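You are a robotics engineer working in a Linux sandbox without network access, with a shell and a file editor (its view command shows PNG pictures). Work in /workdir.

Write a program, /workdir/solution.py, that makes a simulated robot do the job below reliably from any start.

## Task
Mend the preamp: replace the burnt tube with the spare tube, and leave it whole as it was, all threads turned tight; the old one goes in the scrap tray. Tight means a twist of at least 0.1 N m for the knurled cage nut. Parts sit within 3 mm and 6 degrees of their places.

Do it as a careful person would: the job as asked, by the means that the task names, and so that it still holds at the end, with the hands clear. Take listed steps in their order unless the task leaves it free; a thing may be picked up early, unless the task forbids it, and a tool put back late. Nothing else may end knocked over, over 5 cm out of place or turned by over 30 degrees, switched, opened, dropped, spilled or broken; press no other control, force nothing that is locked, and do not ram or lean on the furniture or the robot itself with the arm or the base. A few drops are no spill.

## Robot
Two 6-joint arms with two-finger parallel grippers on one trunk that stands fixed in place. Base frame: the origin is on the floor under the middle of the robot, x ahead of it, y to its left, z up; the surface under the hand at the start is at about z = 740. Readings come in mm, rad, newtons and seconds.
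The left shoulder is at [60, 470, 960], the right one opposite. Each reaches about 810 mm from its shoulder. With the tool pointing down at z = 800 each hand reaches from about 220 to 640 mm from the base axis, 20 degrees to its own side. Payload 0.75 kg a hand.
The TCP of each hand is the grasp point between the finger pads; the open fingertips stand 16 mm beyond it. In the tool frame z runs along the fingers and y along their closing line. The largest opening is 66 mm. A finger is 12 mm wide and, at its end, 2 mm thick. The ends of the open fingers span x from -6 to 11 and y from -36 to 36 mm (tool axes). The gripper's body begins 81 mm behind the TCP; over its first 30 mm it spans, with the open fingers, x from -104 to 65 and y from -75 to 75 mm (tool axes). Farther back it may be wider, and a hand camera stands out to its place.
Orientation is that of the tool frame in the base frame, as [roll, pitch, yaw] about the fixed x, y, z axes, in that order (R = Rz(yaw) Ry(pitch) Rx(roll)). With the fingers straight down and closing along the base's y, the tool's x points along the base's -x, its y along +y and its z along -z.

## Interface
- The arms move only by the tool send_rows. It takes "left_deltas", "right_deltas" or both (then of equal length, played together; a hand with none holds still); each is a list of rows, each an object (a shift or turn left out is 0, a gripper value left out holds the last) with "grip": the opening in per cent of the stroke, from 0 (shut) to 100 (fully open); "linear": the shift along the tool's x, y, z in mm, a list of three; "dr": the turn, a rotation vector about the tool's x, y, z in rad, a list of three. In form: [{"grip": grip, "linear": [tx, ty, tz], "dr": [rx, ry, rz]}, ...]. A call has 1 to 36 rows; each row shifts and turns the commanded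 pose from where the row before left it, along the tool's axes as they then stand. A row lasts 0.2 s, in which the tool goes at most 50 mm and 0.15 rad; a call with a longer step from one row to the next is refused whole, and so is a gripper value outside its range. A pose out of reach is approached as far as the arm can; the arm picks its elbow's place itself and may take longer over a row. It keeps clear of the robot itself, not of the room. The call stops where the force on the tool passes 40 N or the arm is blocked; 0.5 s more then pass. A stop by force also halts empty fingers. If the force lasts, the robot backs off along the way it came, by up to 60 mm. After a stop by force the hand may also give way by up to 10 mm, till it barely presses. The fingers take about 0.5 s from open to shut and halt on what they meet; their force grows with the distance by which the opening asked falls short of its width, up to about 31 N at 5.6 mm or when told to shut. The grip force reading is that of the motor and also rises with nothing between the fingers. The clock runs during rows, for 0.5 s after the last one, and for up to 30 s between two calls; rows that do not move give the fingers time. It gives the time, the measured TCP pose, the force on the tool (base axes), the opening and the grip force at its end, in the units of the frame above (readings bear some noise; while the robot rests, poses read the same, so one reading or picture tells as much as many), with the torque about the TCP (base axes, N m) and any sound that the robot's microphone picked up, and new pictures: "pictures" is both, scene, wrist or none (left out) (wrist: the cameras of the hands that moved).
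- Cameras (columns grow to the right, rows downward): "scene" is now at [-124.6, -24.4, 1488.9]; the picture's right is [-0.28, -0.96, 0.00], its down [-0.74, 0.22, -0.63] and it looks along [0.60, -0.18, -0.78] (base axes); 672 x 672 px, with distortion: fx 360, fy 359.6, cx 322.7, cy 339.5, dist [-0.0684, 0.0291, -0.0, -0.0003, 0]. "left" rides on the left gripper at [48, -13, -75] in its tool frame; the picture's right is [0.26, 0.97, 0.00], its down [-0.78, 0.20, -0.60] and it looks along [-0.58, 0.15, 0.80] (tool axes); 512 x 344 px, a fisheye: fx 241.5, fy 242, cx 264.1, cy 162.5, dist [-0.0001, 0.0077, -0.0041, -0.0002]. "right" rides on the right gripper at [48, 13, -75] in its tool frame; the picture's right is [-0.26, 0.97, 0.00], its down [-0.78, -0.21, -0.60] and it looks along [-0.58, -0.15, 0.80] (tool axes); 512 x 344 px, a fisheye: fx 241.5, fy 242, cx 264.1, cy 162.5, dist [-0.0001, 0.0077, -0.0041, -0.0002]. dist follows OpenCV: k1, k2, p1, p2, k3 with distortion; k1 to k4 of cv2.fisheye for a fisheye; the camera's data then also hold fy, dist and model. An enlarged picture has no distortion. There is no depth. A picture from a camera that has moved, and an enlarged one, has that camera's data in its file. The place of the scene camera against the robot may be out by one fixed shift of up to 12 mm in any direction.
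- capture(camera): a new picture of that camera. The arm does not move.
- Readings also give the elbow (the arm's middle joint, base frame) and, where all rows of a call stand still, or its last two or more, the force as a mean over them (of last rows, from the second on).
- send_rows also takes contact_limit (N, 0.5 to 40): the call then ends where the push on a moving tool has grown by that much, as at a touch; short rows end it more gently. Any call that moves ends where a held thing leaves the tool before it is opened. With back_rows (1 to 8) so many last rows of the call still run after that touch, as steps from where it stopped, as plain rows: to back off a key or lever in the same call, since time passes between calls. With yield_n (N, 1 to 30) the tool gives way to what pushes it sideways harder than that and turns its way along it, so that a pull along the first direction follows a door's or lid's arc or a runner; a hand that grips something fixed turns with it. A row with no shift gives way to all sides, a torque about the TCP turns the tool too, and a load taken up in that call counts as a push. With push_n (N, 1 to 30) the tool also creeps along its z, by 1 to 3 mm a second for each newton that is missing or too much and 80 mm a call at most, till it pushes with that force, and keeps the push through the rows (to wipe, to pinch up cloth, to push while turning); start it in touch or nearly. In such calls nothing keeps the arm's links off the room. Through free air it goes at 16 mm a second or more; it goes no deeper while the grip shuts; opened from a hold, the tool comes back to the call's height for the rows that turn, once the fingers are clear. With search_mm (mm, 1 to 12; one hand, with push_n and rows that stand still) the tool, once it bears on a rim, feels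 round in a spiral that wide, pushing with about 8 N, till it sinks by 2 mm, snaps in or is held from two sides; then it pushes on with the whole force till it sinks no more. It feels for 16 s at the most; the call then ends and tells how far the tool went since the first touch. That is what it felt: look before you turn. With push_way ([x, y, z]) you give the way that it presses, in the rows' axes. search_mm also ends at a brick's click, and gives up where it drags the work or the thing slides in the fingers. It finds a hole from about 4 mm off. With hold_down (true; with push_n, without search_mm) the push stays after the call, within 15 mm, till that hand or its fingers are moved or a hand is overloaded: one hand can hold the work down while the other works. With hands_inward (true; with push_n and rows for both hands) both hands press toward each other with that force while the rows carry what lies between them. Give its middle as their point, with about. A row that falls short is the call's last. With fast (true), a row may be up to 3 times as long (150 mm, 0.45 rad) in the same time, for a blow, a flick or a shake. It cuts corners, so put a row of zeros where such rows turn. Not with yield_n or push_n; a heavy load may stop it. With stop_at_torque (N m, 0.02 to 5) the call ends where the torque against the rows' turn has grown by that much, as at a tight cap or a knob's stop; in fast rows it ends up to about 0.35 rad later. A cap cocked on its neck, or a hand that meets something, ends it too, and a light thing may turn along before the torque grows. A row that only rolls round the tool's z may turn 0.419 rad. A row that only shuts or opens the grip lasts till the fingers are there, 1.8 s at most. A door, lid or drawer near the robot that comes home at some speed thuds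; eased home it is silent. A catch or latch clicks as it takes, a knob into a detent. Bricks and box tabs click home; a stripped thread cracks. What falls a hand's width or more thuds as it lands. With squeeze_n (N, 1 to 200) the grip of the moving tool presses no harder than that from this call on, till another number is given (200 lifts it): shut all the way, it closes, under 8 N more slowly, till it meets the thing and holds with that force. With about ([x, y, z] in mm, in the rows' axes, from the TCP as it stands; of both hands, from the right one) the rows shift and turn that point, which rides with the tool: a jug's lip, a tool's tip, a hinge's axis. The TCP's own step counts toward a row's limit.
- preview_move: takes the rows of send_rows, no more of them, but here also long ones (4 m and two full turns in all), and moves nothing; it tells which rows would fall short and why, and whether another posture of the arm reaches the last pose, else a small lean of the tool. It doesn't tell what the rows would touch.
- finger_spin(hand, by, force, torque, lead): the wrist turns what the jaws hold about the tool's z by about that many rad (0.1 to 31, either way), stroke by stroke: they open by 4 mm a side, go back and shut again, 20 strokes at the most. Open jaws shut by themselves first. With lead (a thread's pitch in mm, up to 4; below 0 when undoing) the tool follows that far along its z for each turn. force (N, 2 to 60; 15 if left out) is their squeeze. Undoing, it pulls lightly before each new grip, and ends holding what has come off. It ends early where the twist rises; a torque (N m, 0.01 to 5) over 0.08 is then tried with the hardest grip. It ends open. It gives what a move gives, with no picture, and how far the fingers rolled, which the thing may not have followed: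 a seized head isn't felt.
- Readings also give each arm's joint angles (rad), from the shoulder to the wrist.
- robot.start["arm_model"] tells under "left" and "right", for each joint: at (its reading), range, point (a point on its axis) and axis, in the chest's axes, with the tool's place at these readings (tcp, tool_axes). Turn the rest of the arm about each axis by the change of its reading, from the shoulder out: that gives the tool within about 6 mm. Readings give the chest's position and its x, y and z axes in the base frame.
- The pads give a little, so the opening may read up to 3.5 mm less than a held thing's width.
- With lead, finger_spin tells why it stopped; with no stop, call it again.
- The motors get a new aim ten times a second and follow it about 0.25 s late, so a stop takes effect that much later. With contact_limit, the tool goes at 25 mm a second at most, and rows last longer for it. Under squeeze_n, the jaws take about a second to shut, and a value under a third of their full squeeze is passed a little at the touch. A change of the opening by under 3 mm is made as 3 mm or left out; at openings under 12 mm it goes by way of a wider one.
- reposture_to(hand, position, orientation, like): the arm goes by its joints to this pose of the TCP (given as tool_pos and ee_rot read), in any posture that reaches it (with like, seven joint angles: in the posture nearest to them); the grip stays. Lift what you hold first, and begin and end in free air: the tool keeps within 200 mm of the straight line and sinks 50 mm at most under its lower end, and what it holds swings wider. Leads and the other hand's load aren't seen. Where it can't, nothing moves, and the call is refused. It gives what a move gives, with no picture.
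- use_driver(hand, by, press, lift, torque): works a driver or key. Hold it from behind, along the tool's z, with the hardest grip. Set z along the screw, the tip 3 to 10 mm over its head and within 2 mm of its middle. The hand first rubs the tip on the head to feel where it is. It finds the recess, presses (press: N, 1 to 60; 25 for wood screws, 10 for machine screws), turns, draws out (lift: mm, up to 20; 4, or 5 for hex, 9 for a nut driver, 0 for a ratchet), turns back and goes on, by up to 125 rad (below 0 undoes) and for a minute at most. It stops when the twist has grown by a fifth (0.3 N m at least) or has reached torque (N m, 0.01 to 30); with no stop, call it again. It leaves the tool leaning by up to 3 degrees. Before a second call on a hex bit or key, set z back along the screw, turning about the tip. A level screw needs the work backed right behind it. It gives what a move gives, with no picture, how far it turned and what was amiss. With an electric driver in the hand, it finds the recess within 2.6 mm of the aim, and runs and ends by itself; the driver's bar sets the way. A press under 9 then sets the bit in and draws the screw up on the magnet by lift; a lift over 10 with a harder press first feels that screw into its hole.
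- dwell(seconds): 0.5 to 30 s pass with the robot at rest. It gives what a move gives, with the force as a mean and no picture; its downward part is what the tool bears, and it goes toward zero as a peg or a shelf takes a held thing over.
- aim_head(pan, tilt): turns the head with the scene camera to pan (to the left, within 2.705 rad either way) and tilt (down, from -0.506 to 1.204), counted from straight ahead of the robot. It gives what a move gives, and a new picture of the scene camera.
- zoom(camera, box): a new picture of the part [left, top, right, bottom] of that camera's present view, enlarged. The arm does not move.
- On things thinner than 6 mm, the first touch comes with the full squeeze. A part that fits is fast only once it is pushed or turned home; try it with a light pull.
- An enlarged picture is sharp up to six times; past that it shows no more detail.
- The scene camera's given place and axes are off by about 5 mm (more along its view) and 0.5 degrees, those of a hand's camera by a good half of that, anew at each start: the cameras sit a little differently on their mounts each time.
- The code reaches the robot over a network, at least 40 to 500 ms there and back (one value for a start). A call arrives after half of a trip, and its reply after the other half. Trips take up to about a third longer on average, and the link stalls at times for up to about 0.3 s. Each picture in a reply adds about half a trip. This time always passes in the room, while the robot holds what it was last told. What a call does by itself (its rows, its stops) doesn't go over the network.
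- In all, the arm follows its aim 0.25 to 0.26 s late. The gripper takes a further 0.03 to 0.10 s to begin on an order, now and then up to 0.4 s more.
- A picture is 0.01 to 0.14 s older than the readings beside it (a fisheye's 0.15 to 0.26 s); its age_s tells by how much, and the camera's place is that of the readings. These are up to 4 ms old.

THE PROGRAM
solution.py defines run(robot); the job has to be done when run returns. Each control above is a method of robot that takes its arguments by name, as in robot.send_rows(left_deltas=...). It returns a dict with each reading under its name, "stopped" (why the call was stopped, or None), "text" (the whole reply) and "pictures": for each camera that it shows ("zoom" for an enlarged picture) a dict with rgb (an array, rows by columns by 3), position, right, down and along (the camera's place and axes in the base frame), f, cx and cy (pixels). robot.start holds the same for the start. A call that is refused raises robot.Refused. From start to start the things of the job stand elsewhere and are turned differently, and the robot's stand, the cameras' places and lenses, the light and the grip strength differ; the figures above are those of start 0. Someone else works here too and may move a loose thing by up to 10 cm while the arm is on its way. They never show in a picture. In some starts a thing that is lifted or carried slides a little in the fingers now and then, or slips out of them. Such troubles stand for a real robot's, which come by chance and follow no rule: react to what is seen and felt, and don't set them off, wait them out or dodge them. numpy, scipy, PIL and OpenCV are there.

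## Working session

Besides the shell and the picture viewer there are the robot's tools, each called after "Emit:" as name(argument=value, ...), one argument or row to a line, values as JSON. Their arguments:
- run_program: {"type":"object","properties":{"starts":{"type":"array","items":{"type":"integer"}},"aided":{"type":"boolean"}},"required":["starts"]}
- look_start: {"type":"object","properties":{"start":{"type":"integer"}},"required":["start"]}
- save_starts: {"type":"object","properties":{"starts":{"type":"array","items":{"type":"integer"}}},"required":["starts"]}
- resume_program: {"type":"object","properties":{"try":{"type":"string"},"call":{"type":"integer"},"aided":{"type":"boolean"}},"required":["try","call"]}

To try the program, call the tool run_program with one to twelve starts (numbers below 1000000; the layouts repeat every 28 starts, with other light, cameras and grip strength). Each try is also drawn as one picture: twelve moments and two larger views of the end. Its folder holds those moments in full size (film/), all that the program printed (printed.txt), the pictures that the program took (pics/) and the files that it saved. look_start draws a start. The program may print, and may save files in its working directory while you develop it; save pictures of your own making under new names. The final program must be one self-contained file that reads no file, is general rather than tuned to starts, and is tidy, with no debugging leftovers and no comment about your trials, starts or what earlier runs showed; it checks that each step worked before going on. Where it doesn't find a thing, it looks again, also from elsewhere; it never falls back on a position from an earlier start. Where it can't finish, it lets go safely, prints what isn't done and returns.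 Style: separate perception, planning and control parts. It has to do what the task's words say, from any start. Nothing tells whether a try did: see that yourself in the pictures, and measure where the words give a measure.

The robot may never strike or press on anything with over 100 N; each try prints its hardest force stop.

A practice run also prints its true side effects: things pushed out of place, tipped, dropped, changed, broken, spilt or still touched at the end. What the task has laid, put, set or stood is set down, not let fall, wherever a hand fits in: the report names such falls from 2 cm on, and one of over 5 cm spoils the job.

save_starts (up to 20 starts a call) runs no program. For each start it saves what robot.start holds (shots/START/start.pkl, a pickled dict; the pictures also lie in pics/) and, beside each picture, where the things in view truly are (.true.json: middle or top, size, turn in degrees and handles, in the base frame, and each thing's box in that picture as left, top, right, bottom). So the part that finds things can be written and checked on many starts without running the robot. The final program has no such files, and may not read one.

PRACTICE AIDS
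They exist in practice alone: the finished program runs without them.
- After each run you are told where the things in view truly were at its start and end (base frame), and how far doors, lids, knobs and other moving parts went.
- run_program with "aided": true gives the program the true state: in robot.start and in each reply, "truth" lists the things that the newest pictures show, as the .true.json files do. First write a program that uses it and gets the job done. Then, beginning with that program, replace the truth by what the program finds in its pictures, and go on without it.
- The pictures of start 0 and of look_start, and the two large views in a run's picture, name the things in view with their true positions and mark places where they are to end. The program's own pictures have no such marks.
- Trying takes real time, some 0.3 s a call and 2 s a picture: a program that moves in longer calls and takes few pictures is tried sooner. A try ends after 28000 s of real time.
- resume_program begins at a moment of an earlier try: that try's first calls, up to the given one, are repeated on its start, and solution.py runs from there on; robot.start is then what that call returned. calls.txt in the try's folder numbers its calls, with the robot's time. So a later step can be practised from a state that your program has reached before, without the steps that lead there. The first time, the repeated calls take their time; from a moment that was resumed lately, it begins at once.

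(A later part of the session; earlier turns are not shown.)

```bash
cd /workdir && cat src/d_hand.py
```

```text
# ======================================================================
# Control: one arm with its gripper and camera
# ======================================================================

STROKE = 66.0
STIFFNESS = np.array([110.0, 120.0, 220.0, 42.0, 60.0, 14.0])
SELF_STEERING = {"push_n", "yield_n"}
STRETCH = np.array([0, -0.5, 1, 0, -0.5, 0])
ROLL = np.eye(6)[5]


class Link:
    """The line to the robot; it hands each reply's readings to both hands."""

    def __init__(self, robot):
        self.robot, self.reply, self.hands, self.moving, self.sounds = robot, robot.start, [], False, ""

    def call(self, control, **arguments):
        """Pictures are older than the readings beside them, so the arms come to rest before one is taken."""
        if self.moving and control in ("capture", "zoom"):
            self.call("dwell", seconds=0.5)
        self.moving = control in ("send_rows", "aim_head")
        try:
            reply = getattr(self.robot, control)(**arguments)
        except self.robot.Refused as refusal:
            raise Setback(f"the robot refused {control}: {refusal}") from refusal
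        if "left_tool_pos" in reply:
            self.reply = reply
            self.sounds += "".join(line for line in reply["text"].splitlines() if line.startswith("heard"))
            for hand in self.hands:
                hand.read(reply)
        return reply


class Arm:
    """Moves one soft arm. Each motor's aim is led ahead of its joint by what friction and load take."""

    def __init__(self, link, side):
        self.link, self.side, self.sign = link, side, 1 if side == "left" else -1
        start = link.reply
        chest = pose(start["chest position"], np.array(start["chest axes"], float).T)
        self.kinematics = Kinematics(link.robot.start["arm_model"][side], chest)
        self.model = ArmModel(self.kinematics)
        self.joints, self.held = None, None
        self.read(start)
        self.aim = self.felt_aim()
        link.hands.append(self)

    def read(self, reply):
        turn = Rotation.from_euler("xyz", reply[self.side + "_ee_rot"]).as_matrix()
        told = pose(reply[self.side + "_tool_pos"], turn)
        joints = np.array(reply[self.side + "_joint angles"], float)[JOINTS]
        scale = np.array([6, 6, 6, 900, 900, 900.0])
        slope = self.kinematics.jacobian(joints) * scale[:, None]
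        miss = twist_between(self.kinematics.forward(joints), told) * scale
        joints += np.linalg.solve(slope.T @ slope + 1500.0 ** 2 * np.eye(6), slope.T @ miss)
        if self.joints is not None:
            self.model.moved(norm((joints - self.joints) * [500, 500, 330, 200, 200, 100]))
        self.joints = joints
        self.opening = float(reply[self.side + "_grip_width"])
        self.squeeze = float(reply[self.side + "_grip_force"])
        self.force = np.array(reply[self.side + "_wrist_force"], float)
        self.torque = np.array(reply[self.side + "_ft_torque"], float)

    @property
    def frame(self):
        return self.model.tool(self.joints)

    @property
    def position(self):
        return self.frame[:3, 3]

    def miss(self, goal):
        return twist_between(self.frame, goal)

    def band(self, joints):
        """The leads at which each joint just moves backwards and forwards, with what the hand holds."""
        return self.friction(joints) + (self.lead_for(joints, self.held.weight * Z) if self.held else 0)

    def friction(self, joints):
        points = self.kinematics.chain(joints)[1]
        reach = norm((points[4] - points[1])[:2])
        return np.array([[-3.5, -14 - 0.062 * reach, -12.5, -2.5, -5.5, -4], [2.5, -2.5, 2.5, 3.5, 3.5, 4]]) / 1000

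    def felt_aim(self):
        """The motors' aim as their torques tell it."""
        _, points, axes = self.kinematics.chain(self.joints)
        torques = np.r_[(np.cross(points[4] - points[:3], self.force) * axes[:3]).sum(1) / 1000,
                        axes[3:] @ self.torque]
        return self.joints + self.friction(self.joints).mean(0) - (torques - [0, 0.7, 0.2, 0, 0, 0]) / STIFFNESS

    def within_reach(self, goal, elbow=ELBOW_LEAST):
        """The goal, leaned about the grasp point as far as is needed to keep the elbow bent."""
        shoulder, span = self.model.span(elbow)
        for _ in range(6):
            arm = carry(goal, -HAND_LENGTH * Z) - shoulder
            axis = np.cross(goal[:3, 2], unit(arm))
            if norm(arm) < span + 0.01 or norm(axis) < 0.2:
                break
            goal = twist_pose(np.r_[0, 0, 0, axis * (norm(arm) - span) / HAND_LENGTH / (axis @ axis)], goal[:3, 3]) @ goal
        return goal

    def solve(self, goal):
        """Motor angles that truly put the tool at goal, or None."""
        joints = self.model.joints_for(self.within_reach(goal))
        if joints is None:
            return None
        joints[5] = wrap(joints[5])
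        limits = self.kinematics.limits
        return joints if ((joints > limits[:, 0] + 0.04) & (joints < limits[:, 1] - 0.04)).all() else None

    def rows(self, aims):
        """Rows through the aims, split where a step is too long for one."""
        rows, before = [], self.aim
        for aim in aims:
            step = twist_between(self.kinematics.forward(before), self.kinematics.forward(aim))
            only_rolls = np.abs(aim - before)[:5].max() < 1e-9
            count = int(max(norm(step[:3]) / 46, norm(step[3:]) / (0.41 if only_rolls else 0.143))) + 1
            frames = [self.kinematics.forward(before + (aim - before) * part / count) for part in range(count + 1)]
            for first, second in zip(frames, frames[1:]):
                step = inv(first) @ second
                row = {"linear": step[:3, 3].tolist(), "dr": rotvec(step[:3, :3]).tolist()}
                rows.append({"dr": [0.0, 0.0, row["dr"][2]]} if only_rolls else row)
            before = aim
        return rows

    def send(self, rows, aim=None, **options):
        """Plays rows that end at aim; tells whether all of them ran."""
        whole = True
        for first in range(0, len(rows), 36):
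            reply = self.link.call("send_rows", **{self.side + "_deltas": rows[first:first + 36]}, **options)
            if reply["stopped"] or "out of reach" in reply["text"]:
                whole = False
                break
        if not whole or SELF_STEERING & set(options):
            self.aim = self.felt_aim()
        elif aim is not None:
            self.aim = aim
        if self.held and not self.feels(self.held):
            self.held.lose()
            name, self.held = self.held.name, None
            raise Setback(f"the {name} has slipped out of the fingers")
        return whole

    def feels(self, thing):
        return self.opening > thing.width - 5

    def drive(self, aims, rest=0, **options):
        return self.send(self.rows(aims) + [{}] * rest, aims[-1], **options)

    def lead_for(self, joints, force):
        """The further lead that makes the tool push with force."""
        return self.kinematics.jacobian(joints)[:3].T @ force / 1000 / STIFFNESS

    def follow(self, postures, push=None, rest=0, **options):
        """Takes the joints through the postures; with push (N) the tool is expected to touch something."""
        start, band = self.joints, self.band(self.joints)
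        lead, before, aims = np.clip(self.aim - start, *band), start, []
        for joints in postures:
            way, band = joints - before, self.band(joints)
            lead = lead + np.clip(np.where(way > 0, band[1], band[0]) - lead, -30 * abs(way), 30 * abs(way))
            aims.append(joints + lead + (0 if push is None else self.lead_for(joints, push)))
            before = joints
        whole = self.drive(aims, rest, **options)
        if whole and push is None:
            self.forgive_stretch()
            arrived = (np.abs(self.joints - start) > 0.004) & (np.abs(lead - band).min(0) < 0.001)
            self.aim = self.aim + np.where(arrived, 0.5, 0) * (self.joints + lead - self.aim)
            self.aim = np.clip(self.aim, self.joints + band[0] - 0.012, self.joints + band[1] + 0.012)
        return whole

    def forgive_stretch(self):
        """The robot solves a nearly stretched arm loosely; the elbow shows by how much."""
        lead, band = (self.aim - self.joints)[2], self.band(self.joints)[:, 2]
        self.aim = self.aim - STRETCH * (lead - np.clip(lead, *band))

    def line(self, goals, pace, start=None):
        """Postures along straight lines through the goals, at most pace mm apart."""
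        postures = [self.joints if start is None else start]
        frame = self.model.tool(postures[0])
        for goal in goals:
            twist = twist_between(frame, goal)
            count = int(max(norm(twist[:3]) / pace, norm(twist[3:]) / min(0.12, pace / 150))) + 1
            for part in (np.arange(count) + 1) / count:
                joints = self.solve(twist_pose(twist * part, frame[:3, 3]) @ frame)
                if joints is None or np.abs(joints - postures[-1]).max() > 1.0:
                    raise Setback(f"the {self.side} hand cannot reach {goal[:3, 3].round()}")
                postures.append(joints)
            frame = goal
        return postures[1:]

    def glide(self, *goals, pace=20.0, **options):
        return self.follow(self.line(goals, pace), **options)

    def arc(self, start, end, pace):
        """Postures along a straight line in joint space."""
        frames = self.kinematics.skeletons(np.linspace(start, end, 13))[2]
        steps = np.array([twist_between(before, after) for before, after in zip(frames, frames[1:])])
        length = np.linalg.norm(steps[:, :3], axis=1).max() / pace
        turn = np.linalg.norm(steps[:, 3:], axis=1).max() / min(0.125, pace / 240)
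        return list(np.linspace(start, end, int(12 * max(length, turn)) + 2)[1:])

    def press(self, force, rest=1, steps=2):
        """Pushes with about this force (N) beyond the friction; tells how far the tool gave way along it."""
        start, band = self.position, self.band(self.joints)
        lead = self.lead_for(self.joints, force)
        slack = band.mean(0) + np.clip(8 * lead, *(band - band.mean(0)))
        self.drive([self.joints + slack + lead * (i + 1) / steps for i in range(steps)], rest)
        return float((self.position - start) @ unit(force))

    def feel_in(self):
        """Lets the held thing, which bears on a rim, feel round for the hole under a light push."""
        self.send([{}] * 3, push_n=3, search_mm=5, push_way=(-self.frame[2, :3]).tolist())

    def relax(self, *then, **options):
        """Aims at the middle of each joint's friction, where the arm neither pushes nor creeps, then plays rows."""
        aim = self.joints + self.band(self.joints).mean(0)
        return self.send(self.rows([aim]) + list(then), aim, **options)

    def correction(self, goal, point, tolerances):
        """What is amiss, and the step of the fewest and finest joints that mends it (None when all is well)."""
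        across, height, tilt = tolerances
        weights = across / np.array([across, across, height, tilt, tilt, tilt])
        here, goal = carry(self.frame, point), self.within_reach(goal)
        miss = np.r_[carry(goal, point) - here, self.miss(goal)[3:]] * weights
        slope = self.kinematics.jacobian(self.joints)
        slope[:3] += np.cross(slope[3:].T, here - self.position).T
        slope *= weights[:, None]
        choices = [[3, 4, 5], [0, 3, 4, 5], [0, 1, 3, 4, 5], [0, 2, 3, 4, 5], [0, 1, 2, 3, 4, 5]]
        stretched = self.joints[2] < ELBOW_LEAST - 0.08 and norm(miss[3:]) < 3 * across
        if max(norm(miss[:2]), abs(miss[2]), 0 if stretched else norm(miss[3:])) < across:
            return miss / weights, None
        for used in choices[:3] if stretched else choices:
            step = np.zeros(6)
            step[used] = np.linalg.solve(slope[:, used].T @ slope[:, used] + 9 * np.eye(len(used)),
                                         slope[:, used].T @ miss)
            if norm(miss - slope @ step) < 0.7 * across:
                break
        return miss / weights, step

    def settle(self, goal, point=0 * Z, across=0.5, height=1.2, tilt=0.012, tries=7):
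        """Brings a point of the tool to where goal has it; the last millimetres are the wrist's."""
        for attempt in range(tries + 1):
            lenience = 1 if attempt < tries - 1 else 3
            miss, step = self.correction(goal, point, (across, height * lenience, tilt * lenience))
            if step is None or attempt == tries:
                return miss
            start, band = self.joints, self.band(self.joints)
            moving = np.abs(step) > 0.0008
            lead = np.where(moving, np.where(step > 0, band[1], band[0]), band.mean(0))
            if self.drive([start + step * moving + lead], rest=1):
                self.forgive_stretch()
                self.aim = self.aim + np.where(moving, 0.6, 0) * np.clip(self.joints + lead - self.aim, -0.012, 0.012)

    @property
    def wrist(self):
        """The last joint's angle, counted anticlockwise as seen from behind the hand."""
        return self.sign * self.joints[5]

    def roll(self, angle, pace=0.41, first=(), push=0 * Z, **options):
        """Turns the last joint alone, all others relaxed but for the push; first are rows to play before."""
        relaxed = self.joints + self.band(self.joints).mean(0) + self.lead_for(self.joints, push)
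        count = int(abs(angle) / pace) + 1
        aims = [relaxed + ROLL * self.sign * angle * i / count for i in range(count + 1)]
        rows = self.rows(aims)
        return self.send(rows[:1] + list(first) + rows[1:], aims[-1], **options)

    def wind(self, angle):
        """Turns the last joint on by a small angle; tells the twist (N m) that it then meets."""
        self.drive([self.aim + ROLL * self.sign * angle], rest=2)
        return float(np.sign(angle) * self.torque @ self.kinematics.forward(self.joints)[:3, 2])


def grip_row(opening):
    return {"grip": float(np.clip(100 * opening / STROKE, 0, 100))}


class Hand(Arm):
    """An arm with its fingers and its camera."""

    def __init__(self, link, side):
        super().__init__(link, side)
        picture = link.call("capture", camera=side)["pictures"][side]
        self.lens = View(picture)
        self.mount = inv(self.kinematics.forward(self.joints)) @ self.lens.frame

    def grip(self, opening, rest=0, **options):
        return self.send([grip_row(opening)] + [{}] * rest, **options)

    def fingers(self, margin=1.5):
        return finger_solids(self.opening, margin=margin), self.frame

    def view(self, box=None, finest=np.inf):
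        if box is None:
            view = View(self.link.call("capture", camera=self.side)["pictures"][self.side])
        else:
            view = View(self.link.call("zoom", camera=self.side, box=list(box))["pictures"]["zoom"], finest)
        view.frame = self.frame @ self.mount
        return view

    def close_view(self, points):
        """An enlarged picture of these points, or the plain one where they fill most of it."""
        self.lens.frame = self.frame @ self.mount
        return self.view(self.lens.box_round(points, 24, 110), 4 * norm(points.mean(0) - self.lens.eye))

    def find_mount(self, openings=(66, 24)):
        """Measures where the camera sits against the fingertips."""
        views = []
        for opening in openings:
            self.grip(opening, rest=1)
            views.append((self.view((150, 50, 380, 204)), self.opening))
        spread, supports = np.array([2.5, 2.5, 2.5, 0.005, 0.005, 0.005]), []
        doubt, pivot = np.diag(spread ** 2), self.mount[:3, 3].copy()
        for view, opening in views:
            view.frame = self.mount
            bodies = [(finger_solids(opening, BLACK), np.eye(4))]
            start = None if supports else search_picture(view, bodies, [], 12 * Z, 36)
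            fit = fit_edges(view, bodies, [], pivot, doubt, (24, 14, 8, 5, 3), start=start)
            supports.append(fit.support)
            if fit.holds(0.6):
                self.mount, doubt = inv(fit.motion) @ self.mount, fit.covariance
        return min(supports) >= 0.6

    def register(self, view, landmarks, others, pivot, slacks, least=40, widest=54, support=0.45):
        """Corrects the arm's model by where the landmarks show in its camera's view.

        slacks are how far they may have moved on the table (mm), tried in turn till they fit well. The
        result is their share of the correction, or None where the picture does not show them.
        """
        slope, arm_doubt = self.model.doubt(self.joints, pivot)
        others, best = [*others, self.fingers(2.5)], None
        for slack in slacks:
            own = np.diag(np.square([slack, slack, 0, 0, 0, min(slack / 50, 0.15)]))
            doubt = arm_doubt + own
            blur = view.focal[0] * np.sqrt(np.trace(doubt[:3, :3])) / norm(pivot - view.eye)
            rolls = (-0.07, -0.035, 0, 0.035, 0.07) if doubt[5, 5] > 0.02 ** 2 else (0,)
            start = search_picture(view, landmarks, others, pivot, min(widest, 3 * blur), rolls) if min(widest, blur) > 5 else None
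            fit = fit_edges(view, landmarks, others, pivot, doubt, (12, 8, 5, 3), start=start)
            if best is None or fit.merit > 1.12 * best[0].merit:
                best = fit, own, doubt
            if fit.holds(0.6, least):
                break
        fit, own, doubt = best
        if not fit.holds(support, least):
            return None
        self.model.learn(slope, doubt, -fit.twist, fit.covariance)
        view.frame = self.frame @ self.mount
        return twist_pose(own @ np.linalg.solve(doubt, fit.twist), pivot)

    def outline(self):
        """Rough solids of the whole arm, for what it hides from the scene camera."""
        (elbow,), (wrist,), _ = self.model.skeletons(self.joints[None])
        bodies = [([Box((-35, 35), (-65, 65), (-80, 20), UNKNOWN), Box((-40, 70), (-85, 85), (-110, -65), UNKNOWN),
                    Box((-125, 45), (-45, 45), (-235, -88), UNKNOWN)], self.frame)]
        for start, end in ((self.kinematics.shoulder, elbow), (elbow, wrist)):
            turn = Rotation.align_vectors([unit(end - start)], [Z])[0].as_matrix()
            bodies.append(([Cylinder(0, 0, 55, (-40, norm(end - start) + 30), UNKNOWN)], pose(start, turn)))
        return bodies
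```

```bash
cd /workdir && cat src/e_bench.py src/g_job.py
```

```text
# ======================================================================
# Perception: what is known of the bench, and the looks that keep it true
# ======================================================================

LIKELY = 0.82


class Bench:
    def __init__(self, link, hands):
        self.link, self.hands = link, hands
        self.preamp = Preamp("preamp")
        self.tubes = [Tube("tube", pose((0, y, TUBE_FOOT)), self.preamp) for y in SOCKET_YS]
        self.bar = Bar("clamp bar", pose(Z * BAR_FOOT), self.preamp)
        self.cage = Cage("cage", pose(Z * CAGE_FOOT), self.preamp)
        self.nuts = [Nut(name, pose((0, y, NUT_FOOT)), self.preamp)
                     for name, y in (("right nut", -POST_Y), ("left nut", POST_Y))]
        self.spare, self.tray, self.stand = Tube("spare tube"), Tray("scrap tray"), Stand("tube stand")
        self.leaflet, self.trunk = Leaflet("leaflet"), Trunk("trunk", np.eye(4))
        self.movable = [self.tray, self.stand, self.cage, self.bar, *self.nuts, *self.tubes, self.spare]
        self.scene_fix, self.wide, self.free = np.eye(4), None, FreeTable()

    def things(self, *without):
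        """All things whose place is known."""
        return [thing for thing in (self.preamp, self.leaflet, self.trunk, *self.movable)
                if thing.known and thing not in without]

    def obstacles(self, *without):
        return [thing for thing in self.things(*without) if thing.bearer not in self.hands]

    def bodies(self, *without):
        return [thing.body for thing in self.things(*without)]

    def assembly(self):
        return [self.preamp, *(thing for thing in self.movable if thing.bearer is self.preamp)]

    def arms(self):
        return [body for hand in self.hands for body in hand.outline()]

    def covers(self, *without):
        """What may hide a thing on the table from the scene camera."""
        tall = [thing for thing in self.things(*without) if thing.corners[:, 2].max() > TABLE + 45]
        return [(thing.bulk, thing.frame) for thing in tall] + self.arms()

    def scene_view(self, points=None):
        box = None if points is None else self.wide.box_round(points, 10, 112)
        if box is None:
            view = self.wide = View(self.link.call("capture", camera="scene")["pictures"]["scene"])
        else:
            view = View(self.link.call("zoom", camera="scene", box=box)["pictures"]["zoom"])
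        view.frame = self.scene_fix @ view.frame
        return view

    def find_preamp(self):
        """Finds the preamp with the scene camera; its known size also tells that camera's height and tilt."""
        preamp, before, closed = self.preamp, self.preamp.place, self.cage.bearer is self.preamp
        arms = self.arms()
        shades = Shades(self.scene_view(), arms)
        for score, spot in shades.matches(preamp.closed_marks if closed else preamp.marks, BENCH, angles(60), cell=4):
            if score < 0.7:
                break
            preamp.lay(spot)
            view, parts = self.scene_view(preamp.corners), self.assembly()
            bodies = [part.body for part in parts]
            start = search_picture(view, bodies, arms, preamp.middle, 30, (-0.03, 0, 0.03), stride=3)
            fit = fit_edges(view, bodies, arms, preamp.middle, (15, 15, 8, 0.009, 0.009, 0.06), (16, 10, 6, 4, 3), start=start)
            if fit.holds(0.33, 100):
                seen = fit.motion @ preamp.frame
                preamp.lay(seen)
                self.scene_fix = preamp.frame @ inv(seen) @ self.scene_fix
                return True
        preamp.place = before
        return False

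    def find_leaflet(self):
        shades = Shades(self.scene_view(), self.covers(self.leaflet))
        behind = square(self.preamp.frame @ pose(X * 230), 170)
        yaws = yaw_of(self.preamp.frame) + np.arange(-36, 37, 4) * DEG
        self.leaflet.lay(shades.matches(self.leaflet.marks, behind, yaws, cell=4, count=1)[0][1])

    def survey(self):
        """Checks with the scene camera that what lies on the table is still there, and looks for what is not."""
        shades = Shades(self.scene_view(), self.covers())
        for thing in self.movable:
            if thing.bearer is not None:
                continue
            shades.cover(self.covers(thing))
            if thing.place is not None:
                yaws = yaw_of(thing.spot) + np.array([-6, 0, 6]) * DEG
                if (shades.share_seen(thing.marks, thing.spot) < 0.85
                        or shades.matches(thing.marks, square(thing.spot, 9), yaws, count=1)[0][0] > LIKELY):
                    continue
            self.search(thing, shades, BENCH, self.scene_view)
        shades.cover(self.covers())
        self.free.update(shades, np.vstack([thing.corners for thing in self.obstacles(self.trunk, self.leaflet)]))

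    def find_on_seat(self, part):
        """Takes a lost part to be on its seat, loosely, where the scene camera shows it there."""
        part.bearer, part.place = self.preamp, shifted(part.seat, Z * part.perch)
        view, others = self.scene_view(part.corners), [*self.bodies(part), *self.arms()]
        fit = fit_edges(view, [part.body], others, part.middle, (1.5, 1.5, 4, 0.04, 0.04, 0.02), (14, 10, 6, 4, 3))
        if not fit.holds(0.6):
            part.bearer, part.place = None, None
        elif not isinstance(part, Nut):
            part.put(fit.motion @ part.frame)

    def scan(self, hand, thing, point):
        """Looks for a thing round a point of the table with a hand's camera."""
        covers = [(other.bulk, other.frame) for other in self.things(thing) if other.middle[2] > TABLE + 40]
        return self.search(thing, Shades(hand.view(), [*covers, hand.fingers(3)]), square(pose(point), 220), hand.close_view)

    def search(self, thing, shades, area, close_view):
        """Lays the thing where the picture shows its marks and a close view best bears out its edges."""
        before, others = thing.place, self.things(thing)
        last, best = thing.last if before is None else before, (0.0, None)
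        tall = [(other.bulk, other.frame) for other in others if other.middle[2] > TABLE + 40]
        for score, spot in shades.matches(thing.marks, area, yaws_of(thing), count=4):
            taken = any(type(other) is type(thing) and norm(other.middle[:2] - spot[:2, 3]) < 18 for other in others)
            if score < LIKELY - 0.1 or taken or best[0] > 0.45:
                continue
            thing.lay(spot)
            view = close_view(thing.corners)
            close = Shades(view, tall, shades.table)
            spot = close.matches(thing.marks, square(spot, 14), yaws_of(thing, 6 * DEG), cell=2, count=1)[0][1]
            spots = spun(spot, (0, np.pi) if isinstance(thing, Tube) else (0,))
            support, score = lay_by_picture(thing, spots, close, [other.body for other in others])
            if support > np.interp(score, (0.55, 0.62, 0.78), (1, 0.65, 0.4)) and support * score > best[0]:
                best = support * score, thing.spot
        if best[1] is None:
            thing.place = before
            return False
        reversed_ = thing.period == np.pi and last is not None and last[:3, 0] @ best[1][:3, 0] < 0
        thing.lay(best[1] @ flat(0 * Z, np.pi * reversed_))
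        thing.doubt = 5.0
        return True

    def bearings(self, hand):
        """Lets the hand find itself against the preamp; tells whether it did."""
        parts = self.assembly()
        pivot = carry(self.preamp.frame, Z * 90)
        others = self.bodies(*parts)
        motion = hand.register(hand.view(), [part.body for part in parts], others, pivot, (self.preamp.doubt, 10))
        if motion is not None:
            self.preamp.lay(motion @ self.preamp.frame)
            self.preamp.doubt = 0.2
        return motion is not None

    def locate(self, hand, thing):
        """Measures with the hand's camera where a thing on the table lies; tells whether it is there."""
        view, before, others = hand.close_view(thing.corners), thing.place, self.bodies(thing)
        shades = Shades(view, [hand.fingers(3)])
        if thing.doubt > 2:
            yaws = yaw_of(thing.spot) + (np.arange(-16, 17, 4) * DEG if thing.period else np.zeros(1))
            marked = shades.matches(thing.marks, square(thing.spot, 24), yaws, cell=2, count=1)
            lay_by_picture(thing, (thing.spot, marked[0][1]), shades, [*others, hand.fingers(2.5)])
            thing.doubt = 8.0
        support = np.interp(shades.score(thing.marks, thing.spot), (0.5, 0.75), (0.6 if thing.doubt > 2 else 0.45, 0.25))
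        motion = hand.register(view, [thing.body], others, thing.middle, [thing.doubt], 16, 0, support)
        if motion is None:
            thing.place = before
            return False
        thing.lay(motion @ thing.spot)
        thing.doubt = 1.0
        return True

    def measure_hold(self, hand):
        """Measures how the held thing sits in the fingers, also after a long slide; tells whether the picture showed it."""
        thing, axes = hand.held, np.kron(np.eye(2), hand.frame[:3, :3])
        view = hand.view() if isinstance(thing, (Bar, Cage)) else hand.close_view(thing.corners)
        others, pivot = [*self.bodies(thing), hand.fingers(1.5)], carry(hand.frame, PAD)

        def fitted(slide, x=0.0, z=0.0, pitch=0.0):
            spread = np.array([slide, 0.4, slide, 0.02, 0.03 * slide, 0.015])
            start = twist_pose(axes @ (x, 0, z, 0, pitch, 0), pivot)
            return fit_edges(view, [thing.body], others, pivot, axes @ np.diag(spread ** 2) @ axes.T, (14, 10, 6, 4, 3), start=start)

        fit = fitted(thing.doubt)
        if not fit.holds(0.62, 16):
            starts = itertools.product((-7, 0, 7), (0, 6), (-0.2, 0, 0.2))
            slid = max((fitted(7, *start) for start in starts), key=lambda fit: fit.merit)
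            fit = slid if slid.merit > 1.25 * fit.merit and slid.holds(0.55, 16) else fit
        if fit.holds(0.45, 16):
            thing.put(fit.motion @ thing.frame)
            thing.doubt = 0.7
        return fit.holds(0.45, 16)

    def measure_seat(self, hand, part):
        """How far (mm, rad) a part that has been let go is from its place on the preamp; None where it does not show."""
        view, rest = hand.view(), [thing for thing in self.assembly() if thing is not part]
        others = [*self.bodies(*self.assembly()), hand.fingers(2.5)]
        pivot = carry(self.preamp.frame, Z * 90)
        motion = hand.register(view, [thing.body for thing in rest], [*others, (part.bulk, part.frame)], pivot, [self.preamp.doubt])
        if motion is not None:
            self.preamp.lay(motion @ self.preamp.frame)
        others += [thing.body for thing in rest]
        fit = fit_edges(view, [part.body], others, part.middle, (1.5, 1.5, 4, 0.03, 0.03, 0.02), (14, 10, 6, 4, 3))
        return fit.twist if fit.holds(0.45, 16) else None

    def burnt_tube(self):
        """The tube whose dome has gone milky, or None where the picture leaves a doubt."""
        view = self.scene_view(np.vstack([tube.corners for tube in self.tubes]))
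        mottles = [mottle(view, tube) for tube in self.tubes]
        least, second = np.sort(mottles)[:2]
        return self.tubes[int(np.argmin(mottles))] if least < 0.6 * second else None


# ======================================================================
# Control: the job, step by step
# ======================================================================

TRIES_PER_STEP = 6


class Job(Worker):
    """Picks each step from where the parts are, so that it can go on after any setback."""

    def __init__(self, robot):
        super().__init__(robot)
        self.uncalibrated, self.burnt = list(self.hands), None

    def steps_left(self):
        """What remains to be done, in its order: each step's name, its method and that method's arguments."""
        bench, steps = self.bench, []
        if self.uncalibrated:
            steps.append(("find the things on the bench", self.orient))
        if not bench.spare.seated:
            steps += [(f"take the {part.name} off", self.remove, part)
                      for part in (*bench.nuts, bench.cage, bench.bar) if part.bearer is not None or not part.known]
        if self.burnt is None or self.burnt.bearer is not bench.tray:
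            steps.append(("lay the burnt tube in the scrap tray", self.scrap))
        for part in (bench.spare, bench.bar, bench.cage):
            if steps or not part.seated:
                steps.append((f"fit the {part.name}", self.fit, part))
        opened = bool(steps)
        return steps + [(f"screw the {nut.name} tight", self.fasten, nut)
                        for nut in bench.nuts[::-1] if opened or not nut.seated]

    def orient(self):
        bench = self.bench
        self.find_preamp()
        bench.find_leaflet()
        bench.survey()
        bench.preamp.doubt = 0.2
        while self.uncalibrated:
            self.calibrate(self.uncalibrated[0])
            self.uncalibrated.pop(0)
        for thing in (bench.spare, bench.tray):
            if thing.place is None:
                self.find(thing)

    def remove(self, part):
        if not part.known:
            return self.find(part)
        if isinstance(part, Nut) and part.bearer is self.bench.preamp:
            self.unscrew(part)
        self.bench.survey()
        places = self.parking(part)
        self.set_down(self.fetch(part, places, self.hands), places)

    def scrap(self):
        bench = self.bench
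        if self.burnt is None:
            self.withdraw()
            self.burnt = bench.burnt_tube()
            if self.burnt is None:
                raise Setback("the burnt tube cannot be told from the others")
            bench.spare.seat = self.burnt.seat
        self.find(bench.tray)
        if self.burnt.place is None:
            self.find(self.burnt)
        places = tray_places(bench.tray)
        self.set_down(self.fetch(self.burnt, places, self.hands), places, bench.tray)

    def fit(self, part):
        self.find(part)
        places = likenesses(part, self.bench.preamp.frame @ part.seat, part.rise)
        self.seat(self.fetch(part, places, self.hands), places)

    def fasten(self, nut):
        if nut.bearer is self.bench.preamp and nut.place[2, 3] > NUT_FOOT + THREAD - 0.2:
            self.unscrew(nut)
        if nut.bearer is not self.bench.preamp:
            self.find(nut)
            self.screw_on(self.fetch(nut, self.parking(nut), [self.hand_for(nut)]))
        self.tighten(nut)

    def recover(self):
        """After a setback: lets go of what is not being carried, clears the view and looks at the preamp afresh."""
        bench = self.bench
        for hand in self.hands:
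            if not hand.held and hand.squeeze > 5:
                hand.relax(grip_row(hand.opening + 11), {})
        self.find_preamp()
        bench.preamp.doubt = 3.0
        for part in bench.movable:
            if part.seat is not None and part.last is not None and not part.known:
                if norm((part.last - bench.preamp.frame @ part.seat)[:2, 3]) < 40:
                    bench.find_on_seat(part)

    def work(self):
        failures, shaken = [], False
        while self.steps_left():
            name, step, *arguments = self.steps_left()[0]
            if failures.count(name) == TRIES_PER_STEP:
                return
            try:
                if shaken:
                    self.recover()
                shaken = False
                step(*arguments)
            except Setback as setback:
                print(f"Setback while trying to {name}: {setback}.")
                failures.append(name)
                shaken = True

    def leave(self):
        """Sets down whatever is still held and takes the hands away."""
        for hand in self.hands:
            try:
                if hand.held:
                    self.set_down(hand, self.parking(hand.held))
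                elif hand.squeeze > 5:
                    hand.relax(grip_row(hand.opening + 11), {})
                if not self.at_home(hand):
                    self.go(hand, self.home_of(hand))
            except Setback as setback:
                print(f"The {hand.side} hand is not clear: {setback}.")


def run(robot):
    job = Job(robot)
    job.work()
    job.leave()
    left = [name for name, *_ in job.steps_left()]
    print("Not done: " + "; ".join(left) + "." if left else "The preamp is mended.")
```

```bash
cd /workdir && cat src/f_job.py
```

```text
# ======================================================================
# Control: the moves that the job is made of
# ======================================================================

WRIST_END, NUT_IN_HAND, AWKWARD = 2.8, np.array([0.7, 0, 11.0]), 3.5


class Worker:
    def __init__(self, robot):
        self.link = Link(robot)
        self.hands = [Hand(self.link, side) for side in ("left", "right")]
        self.bench = Bench(self.link, self.hands)

    # ---- getting about

    @staticmethod
    def home_of(hand):
        return upright((250, 550 * hand.sign, 1080), 0)

    def at_home(self, hand):
        return norm(hand.miss(self.home_of(hand))[:3]) < 40

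    def travel(self, hand, goal):
        """Takes the hand to goal round all known things, the other hand having gone out of its way."""
        for other in self.hands:
            if other is not hand and not self.at_home(other):
                self.go(other, self.home_of(other))
        self.go(hand, goal)

    def go(self, hand, goal):
        obstacles, pace = self.bench.obstacles(), 26.0 if hand.held else 40.0
        for _ in range(3):
            if hand.follow(plan_route(hand, goal, obstacles, pace)):
                return
            if self.link.reply["stopped"]:
                break
        raise Setback(f"the {hand.side} arm was stopped on its way: {self.link.reply['stopped']}")

    def withdraw(self):
        for hand in self.hands:
            if not self.at_home(hand):
                self.go(hand, self.home_of(hand))

    # ---- finding things

    def find_preamp(self):
        self.withdraw()
        for pan, tilt in ((0.25, 0.95), (0.0, 0.85), (0.4, 1.05), (-0.3, 1.0)):
            self.link.call("aim_head", pan=pan, tilt=tilt)
            if self.bench.find_preamp():
                return
        raise Setback("the preamp was not found")

    def calibrate(self, hand):
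        """Measures the hand's camera against its fingers, and the arm against the preamp."""
        bench = self.bench
        for station in mount_poses(hand, bench.free, bench.obstacles())[:4]:
            self.travel(hand, station)
            if hand.find_mount():
                break
        else:
            raise Setback(f"the {hand.side} camera does not see its fingers")
        sightings = 0
        for back, height, yaw in ((40, 270, 0), (40, 240, -60), (80, 290, -30), (60, 260, 40)):
            self.travel(hand, upright(carry(bench.preamp.frame, (-back, 60 * hand.sign, height)), yaw * DEG * hand.sign))
            sightings += bench.bearings(hand)
            if sightings == 2:
                return
        raise Setback(f"the {hand.side} camera does not see the preamp")

    def find(self, thing):
        """Makes sure of a thing's place: by the scene camera, else by the hands' cameras from several sides."""
        bench = self.bench
        bench.survey()
        if thing.place is None and not all(map(self.at_home, self.hands)):
            self.withdraw()
            bench.survey()
        near = bench.preamp.middle * Y if thing.last is None else thing.last[:3, 3]
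        points = lattice((200, 560), (-260, 580), TABLE, 210)
        for point in sorted(points, key=lambda point: norm((point - near)[:2]))[:8]:
            if thing.place is not None:
                return
            station = lookout([hand for hand in self.hands if not hand.held], point, bench.obstacles())
            if station:
                station[0].grip(STROKE)
                self.travel(*station)
                bench.scan(station[0], thing, point)
        if thing.place is None:
            raise Setback(f"the {thing.name} was not found")

    def sight(self, hand, thing):
        """Looks at a thing from where the hand is, before it comes nearer."""
        if self.bench.preamp in (thing, thing.bearer):
            if not self.bench.bearings(hand):
                raise Setback("the preamp is not where it was")
        elif not self.bench.locate(hand, thing):
            thing.lose()
            raise Setback(f"the {thing.name} is not where it was")

    def look(self, hand):
        """Measures the held thing against the fingers and the hand against the preamp."""
        self.bench.measure_hold(hand)
        self.sight(hand, self.bench.preamp)

    # ---- taking and putting

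    def reach(self, hand, thing, grasp):
        """Brings the open fingers round a thing, looking as they come."""
        hand.grip(thing.opening)
        self.travel(hand, shifted(thing.frame @ grasp, Z * 55))
        self.sight(hand, thing)
        hand.glide(shifted(thing.frame @ grasp, Z * 27), pace=10)
        self.sight(hand, thing)
        hand.glide(thing.frame @ grasp, pace=5)
        hand.settle(thing.frame @ grasp, across=0.9, height=1.2, tilt=0.02, tries=3)

    def clasp(self, hand, thing):
        hand.relax(grip_row(0), squeeze_n=thing.squeeze)
        self.check_grip(hand, thing)

    @staticmethod
    def check_grip(hand, thing):
        if abs(hand.opening - thing.width) > 3.5:
            raise Setback(f"the {thing.name} is not between the fingers")

    @staticmethod
    def comes_free(hand, forces):
        """Pulls upwards with these forces in turn; where the thing stays, the hand goes back to where it was."""
        start = hand.frame
        for force in forces:
            for _ in range(3):
                rise = hand.press(force * Z)
                if hand.position[2] > start[2, 3] + 11:
                    return True
                if rise < 1.5:
                    break
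        hand.glide(start, pace=4)
        return False

    def take(self, thing, plan):
        hand, rise, plugged = plan.hand, thing.rise if thing.bearer else 45.0, thing.seated and isinstance(thing, Tube)
        self.reach(hand, thing, plan.turn @ plan.grasp)
        start = thing.frame @ plan.turn @ plan.grasp
        self.clasp(hand, thing)
        offset = (inv(hand.frame) @ start)[:3, 3] * [1, 0, 1]
        if plugged and not self.comes_free(hand, (4, 7, 10, 14, 18)):
            raise Setback("the tube does not come out of its socket")
        hand.held, thing.bearer, thing.place, thing.seated = thing, hand, pose(offset) @ inv(plan.grasp), False
        thing.doubt = 1.5
        hand.glide(shifted(start, Z * 12), shifted(start, Z * rise), pace=8)
        self.bench.measure_hold(hand)

    def parking(self, thing):
        bench = self.bench
        return parking_places(thing, bench.free, bench.obstacles(thing, bench.trunk), bench.preamp.middle)

    def best_for(self, hand, places):
        """The best of the places for the held thing as it is held, or None."""
        return places.best(hand, inv(hand.held.place), hand.held.opening, self.bench.obstacles())[1]

    def fetch(self, thing, goals, hands):
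        """Takes a thing up in a grip that suits one of the goals, by way of a handier spot on the table if need be."""
        if thing.bearer in self.hands:
            if thing.bearer in hands and self.best_for(thing.bearer, goals) is not None:
                return thing.bearer
            self.set_down(thing.bearer, self.parking(thing))
        obstacles = self.bench.obstacles(thing)
        plan = plan_carry(hands, thing, goals, obstacles)
        if plan is None or plan.cost > AWKWARD and thing.bearer is None:
            places = relay_places(hands, thing, self.parking(thing), goals, obstacles)
            relay = plan_carry(self.hands, thing, places, obstacles)
            if relay and (plan is None or relay.cost < 1.5 * plan.cost):
                self.take(thing, relay)
                self.set_down(relay.hand, places)
                plan = plan_carry(hands, thing, goals, obstacles)
        if plan is None:
            raise Setback(f"no hand can carry the {thing.name}")
        self.take(thing, plan)
        return plan.hand

    def release(self, hand, bearer):
        thing, hand.held = hand.held, None
        thing.hand_to(bearer)
        hand.relax(grip_row(thing.opening), {})
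        hand.glide(shifted(hand.frame, Z * 40), pace=12)

    def set_down(self, hand, places, vessel=None):
        """Sets the held thing down at the best of the places, on the table or in a vessel, and lets go once it bears."""
        thing = hand.held
        for lift in (0, 5, 11):
            goal = self.best_for(hand, Options(shifted(places.frames, Z * lift), places.costs))
            if goal is not None:
                break
        else:
            raise Setback(f"there is no place for the {thing.name}")
        self.travel(hand, shifted(goal @ inv(thing.place), Z * 45))
        self.bench.measure_hold(hand)
        if vessel:
            place = inv(vessel.frame) @ goal
            self.sight(hand, vessel)
            goal = vessel.frame @ place
            hand.glide(shifted(goal @ inv(thing.place), Z * 35), pace=8)
        tool = goal @ inv(thing.place)
        hand.glide(shifted(tool, Z * 9), pace=8)
        hand.glide(shifted(tool, -Z * (2 + lift / 2)), pace=3, push=-Z * (thing.weight + 0.7), rest=1)
        if hand.miss(tool)[2] < -8:
            raise Setback(f"something is in the way of the {thing.name}")
        self.release(hand, vessel)
        if not vessel:
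            thing.lay(thing.spot)
            thing.doubt = 3.0

    def seat(self, hand, places):
        """Lowers the held part into its seat on the preamp and presses it home."""
        part, preamp, goal = hand.held, self.bench.preamp, self.best_for(hand, places)
        if goal is None:
            raise Setback(f"the {part.name} cannot be put in as it is held")
        place = inv(preamp.frame) @ goal

        def tool(height, aside=0 * Z):
            return shifted(preamp.frame @ place, Z * height + aside) @ inv(part.place)

        def amiss():
            return carry(part.frame, Z * part.lead) - carry(preamp.frame @ place, Z * part.lead)

        self.travel(hand, tool(part.rise))
        self.look(hand)
        if isinstance(part, Cage):
            hand.settle(tool(part.rise), across=1.0, height=3, tilt=0.012, tries=3)
        for _ in range(4):
            hand.glide(tool(part.entry + 6), pace=7)
            self.look(hand)
            hand.settle(tool(part.entry + 4), carry(part.place, Z * part.lead), across=0.5, height=2, tilt=0.008, tries=5)
            self.link.sounds, part.doubt = "", 2.0
            hand.glide(tool(part.entry - 8), pace=2.5, rest=1)
            if amiss()[2] > part.entry - 5:
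                hand.feel_in()
            if amiss()[2] < part.entry - 4:
                hand.glide(tool(0, amiss() * [1, 1, 0]), pace=2.5, rest=1)
                if self.press_home(hand, place) or self.swing_in(hand, place) and self.press_home(hand, place):
                    break
        else:
            raise Setback(f"the {part.name} does not go home")
        self.release(hand, preamp)
        part.place, preamp.doubt = place, 1.5
        self.check_seat(hand, part)

    def press_home(self, hand, place):
        """Presses the held part down; a tube is home when it snaps in, any other part when it is seen to be down."""
        part = hand.held
        for force in part.presses:
            if "snap" not in self.link.sounds:
                hand.press(-force * Z)
        hand.relax({})
        if isinstance(part, Tube):
            return "snap" in self.link.sounds
        self.look(hand)
        amiss = twist_between(self.bench.preamp.frame @ place, part.frame)
        return amiss[2] < 4 and norm(amiss[3:]) < 0.04

    def swing_in(self, hand, place):
        """Where only one end of the held part is on its post, swings the other end across its own; tells whether it was so."""
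        part, seat = hand.held, self.bench.preamp.frame @ place
        holes = [(0, side * POST_Y, part.lead) for side in (-1, 1)]
        low, high = sorted(carry(part.frame, holes), key=lambda hole: hole[2])
        if isinstance(part, Tube) or high[2] - low[2] < 0.6 * part.entry:
            return False
        start, askew = hand.frame, twist_between(seat, part.frame)[5]
        hand.glide(*(twist_pose(np.r_[0, 0, -sink, 0, 0, swing - askew], low) @ start
                     for sink, swing in ((1, 0), (2, -0.025), (3, 0.025), (4, 0))), pace=1.2, push=-2 * Z)
        hand.glide(shifted(hand.frame, Z * (seat[2, 3] - part.frame[2, 3])), pace=2.5, rest=1)
        return True

    def check_seat(self, hand, part):
        amiss = self.bench.measure_seat(hand, part)
        part.seated = amiss is None or (max(norm(amiss[:2]), amiss[2]) < 4 and norm(amiss[3:]) < 0.05)
        if not part.seated:
            part.put(twist_pose(amiss, part.middle) @ part.frame)
            raise Setback(f"the {part.name} does not sit in its place")

    # ---- the nuts

    def over_post(self, hand, nut, height, wrist, point=NUT_IN_HAND):
        """The tool with this point of it on the nut's post and its last joint at wrist, as upright as its reach allows."""
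        goal = carry(self.bench.preamp.frame, (*nut.seat[:2, 3], height))
        tool = upright(goal, 0)
        for _ in range(4):
            tool = hand.within_reach(shifted(tool, goal - carry(tool, point)))
            tool = tool @ flat(0 * Z, hand.sign * hand.model.postures(tool[None])[0, 5] - wrist)
        return shifted(tool, goal - carry(tool, point))

    def hand_for(self, nut):
        spot = carry(self.bench.preamp.frame, nut.seat[:3, 3])
        return min(self.hands, key=lambda hand: norm(spot - hand.kinematics.shoulder))

    def grip_on_post(self, hand, nut, wrist):
        return self.over_post(hand, nut, NUT_FOOT + NUT_HEIGHT / 2 + 0.45 * (nut.place[2, 3] - NUT_FOOT), wrist)

    def regrip(self, hand, nut, wrist):
        """Shuts the fingers on a nut on its post with the last joint at wrist, coming from afar or from the last stroke."""
        if norm(hand.miss(self.grip_on_post(hand, nut, wrist))[:3]) > 15:
            self.reach(hand, nut, inv(nut.frame) @ self.grip_on_post(hand, nut, wrist))
        else:
            hand.roll(wrist - hand.wrist, first=[grip_row(nut.opening)])
            self.bench.preamp.doubt = 1.5
            self.sight(hand, nut)
        hand.settle(self.grip_on_post(hand, nut, wrist), NUT_IN_HAND, across=0.8, height=1.4, tilt=0.03)
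        self.clasp(hand, nut)

    @staticmethod
    def count_turn(nut, angle):
        nut.place[2, 3] = np.clip(nut.place[2, 3] + PITCH * angle / (2 * np.pi), NUT_FOOT, NUT_FOOT + THREAD)

    def unscrew(self, nut):
        """Turns a nut off its post and lifts it clear."""
        hand, nut.seated = self.hand_for(nut), False
        for _ in range(12):
            self.regrip(hand, nut, -WRIST_END)
            start, grasp = hand.wrist, inv(nut.frame) @ hand.frame
            hand.roll(WRIST_END - start)
            self.check_grip(hand, nut)
            self.count_turn(nut, hand.wrist - start)
            if nut.place[2, 3] > NUT_FOOT + THREAD - 0.2 and self.comes_free(hand, (3, 4, 5.5)):
                break
        else:
            raise Setback(f"the {nut.name} does not come off")
        hand.held, nut.bearer, nut.place = nut, hand, inv(upright(Z * grasp[2, 3], 0))
        nut.doubt = 2.0
        hand.glide(shifted(hand.frame, Z * 25), pace=10)
        self.bench.measure_hold(hand)

    @staticmethod
    def held_true(nut):
        """Tells whether a held nut can be turned about its own axis, with the fingertips clear of the cage."""
        foot = nut.place[:3, 3]
        return 13.0 < foot[2] < 21 and abs(foot[0] - NUT_IN_HAND[0]) < 2.8 and -nut.place[2, 2] > np.cos(0.14)

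    def screw_on(self, hand):
        """Sets the held nut on its post and turns it till its thread holds against a pull."""
        nut = hand.held

        def tool(foot):
            return self.over_post(hand, nut, foot, WRIST_END, carry(nut.place, 0 * Z))

        self.travel(hand, tool(POST_TOP + 28))
        self.look(hand)
        for push in (5, 6.5, 8, 8):
            hand.glide(tool(POST_TOP + 6), pace=7)
            self.look(hand)
            if not self.held_true(nut):
                break
            hand.settle(tool(POST_TOP + 3), carry(nut.place, 0 * Z), across=0.4, height=1.5, tilt=0.02)
            hand.glide(tool(NUT_FOOT + THREAD - 2), pace=2, rest=1)
            start = hand.position
            if hand.press(-push * Z) < 3.5:
                for _ in range(3):
                    if hand.wrist > 1 - WRIST_END and norm((hand.position - start)[:2]) < 5:
                        hand.roll(-WRIST_END - hand.wrist, pace=0.25, push=-push * Z, stop_at_torque=0.2)
            if not self.comes_free(hand, (3, 4.5)):
                hand.held, nut.bearer, nut.place = None, self.bench.preamp, shifted(nut.seat, Z * (THREAD - 0.9))
                return
            hand.roll(WRIST_END - hand.wrist)
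            self.bench.preamp.doubt = 2.0
        self.set_down(hand, self.parking(nut))
        raise Setback(f"the thread of the {nut.name} does not take")

    def tighten(self, nut):
        """Runs a nut down in strokes; the last bit goes in small steps."""
        hand = self.hand_for(nut)
        for _ in range(12):
            self.regrip(hand, nut, WRIST_END)
            start = hand.wrist
            run = min(2 * np.pi * (nut.place[2, 3] - NUT_FOOT) / PITCH - 2.0, start + WRIST_END)
            if run > 0.3:
                hand.roll(-run, pace=0.35, stop_at_torque=0.08)
            tight = self.wind_up(hand, nut)
            self.count_turn(nut, hand.wrist - start)
            if tight and self.stays_tight(hand, nut):
                break
        else:
            raise Setback(f"the {nut.name} does not come tight")
        hand.relax(grip_row(nut.opening), {})
        hand.glide(shifted(hand.frame, Z * 40), pace=12)
        nut.place, self.bench.preamp.doubt = nut.seat.copy(), 1.5
        amiss = self.bench.measure_seat(hand, nut)
        nut.seated = amiss is None or amiss[2] < 2.2
        if not nut.seated:
            nut.place = shifted(nut.seat, Z * THREAD)
            raise Setback(f"the {nut.name} has jammed on its thread")

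    def stays_tight(self, hand, nut):
        """Tells whether a fresh grip meets the twist of a tight nut again."""
        self.regrip(hand, nut, min(hand.wrist + 1.2, WRIST_END))
        twists = []
        while len(twists) < 5 and max(twists, default=0) < 0.24:
            twists.append(hand.wind(-0.15))
        return twists[-1] >= 0.24 or np.median(twists[-3:]) > 0.16

    def wind_up(self, hand, nut):
        """Turns on in small steps to the end of the stroke; tells whether the twist has risen to that of a tight nut."""
        twists = [0.0, 0.0]
        while hand.wrist > 0.2 - WRIST_END and len(twists) < 32:
            self.check_grip(hand, nut)
            twists.append(hand.wind(-0.2))
            if min(twists[-3:]) > 0.12 or min(twists[-2:]) > 0.17:
                return True
        return False
```

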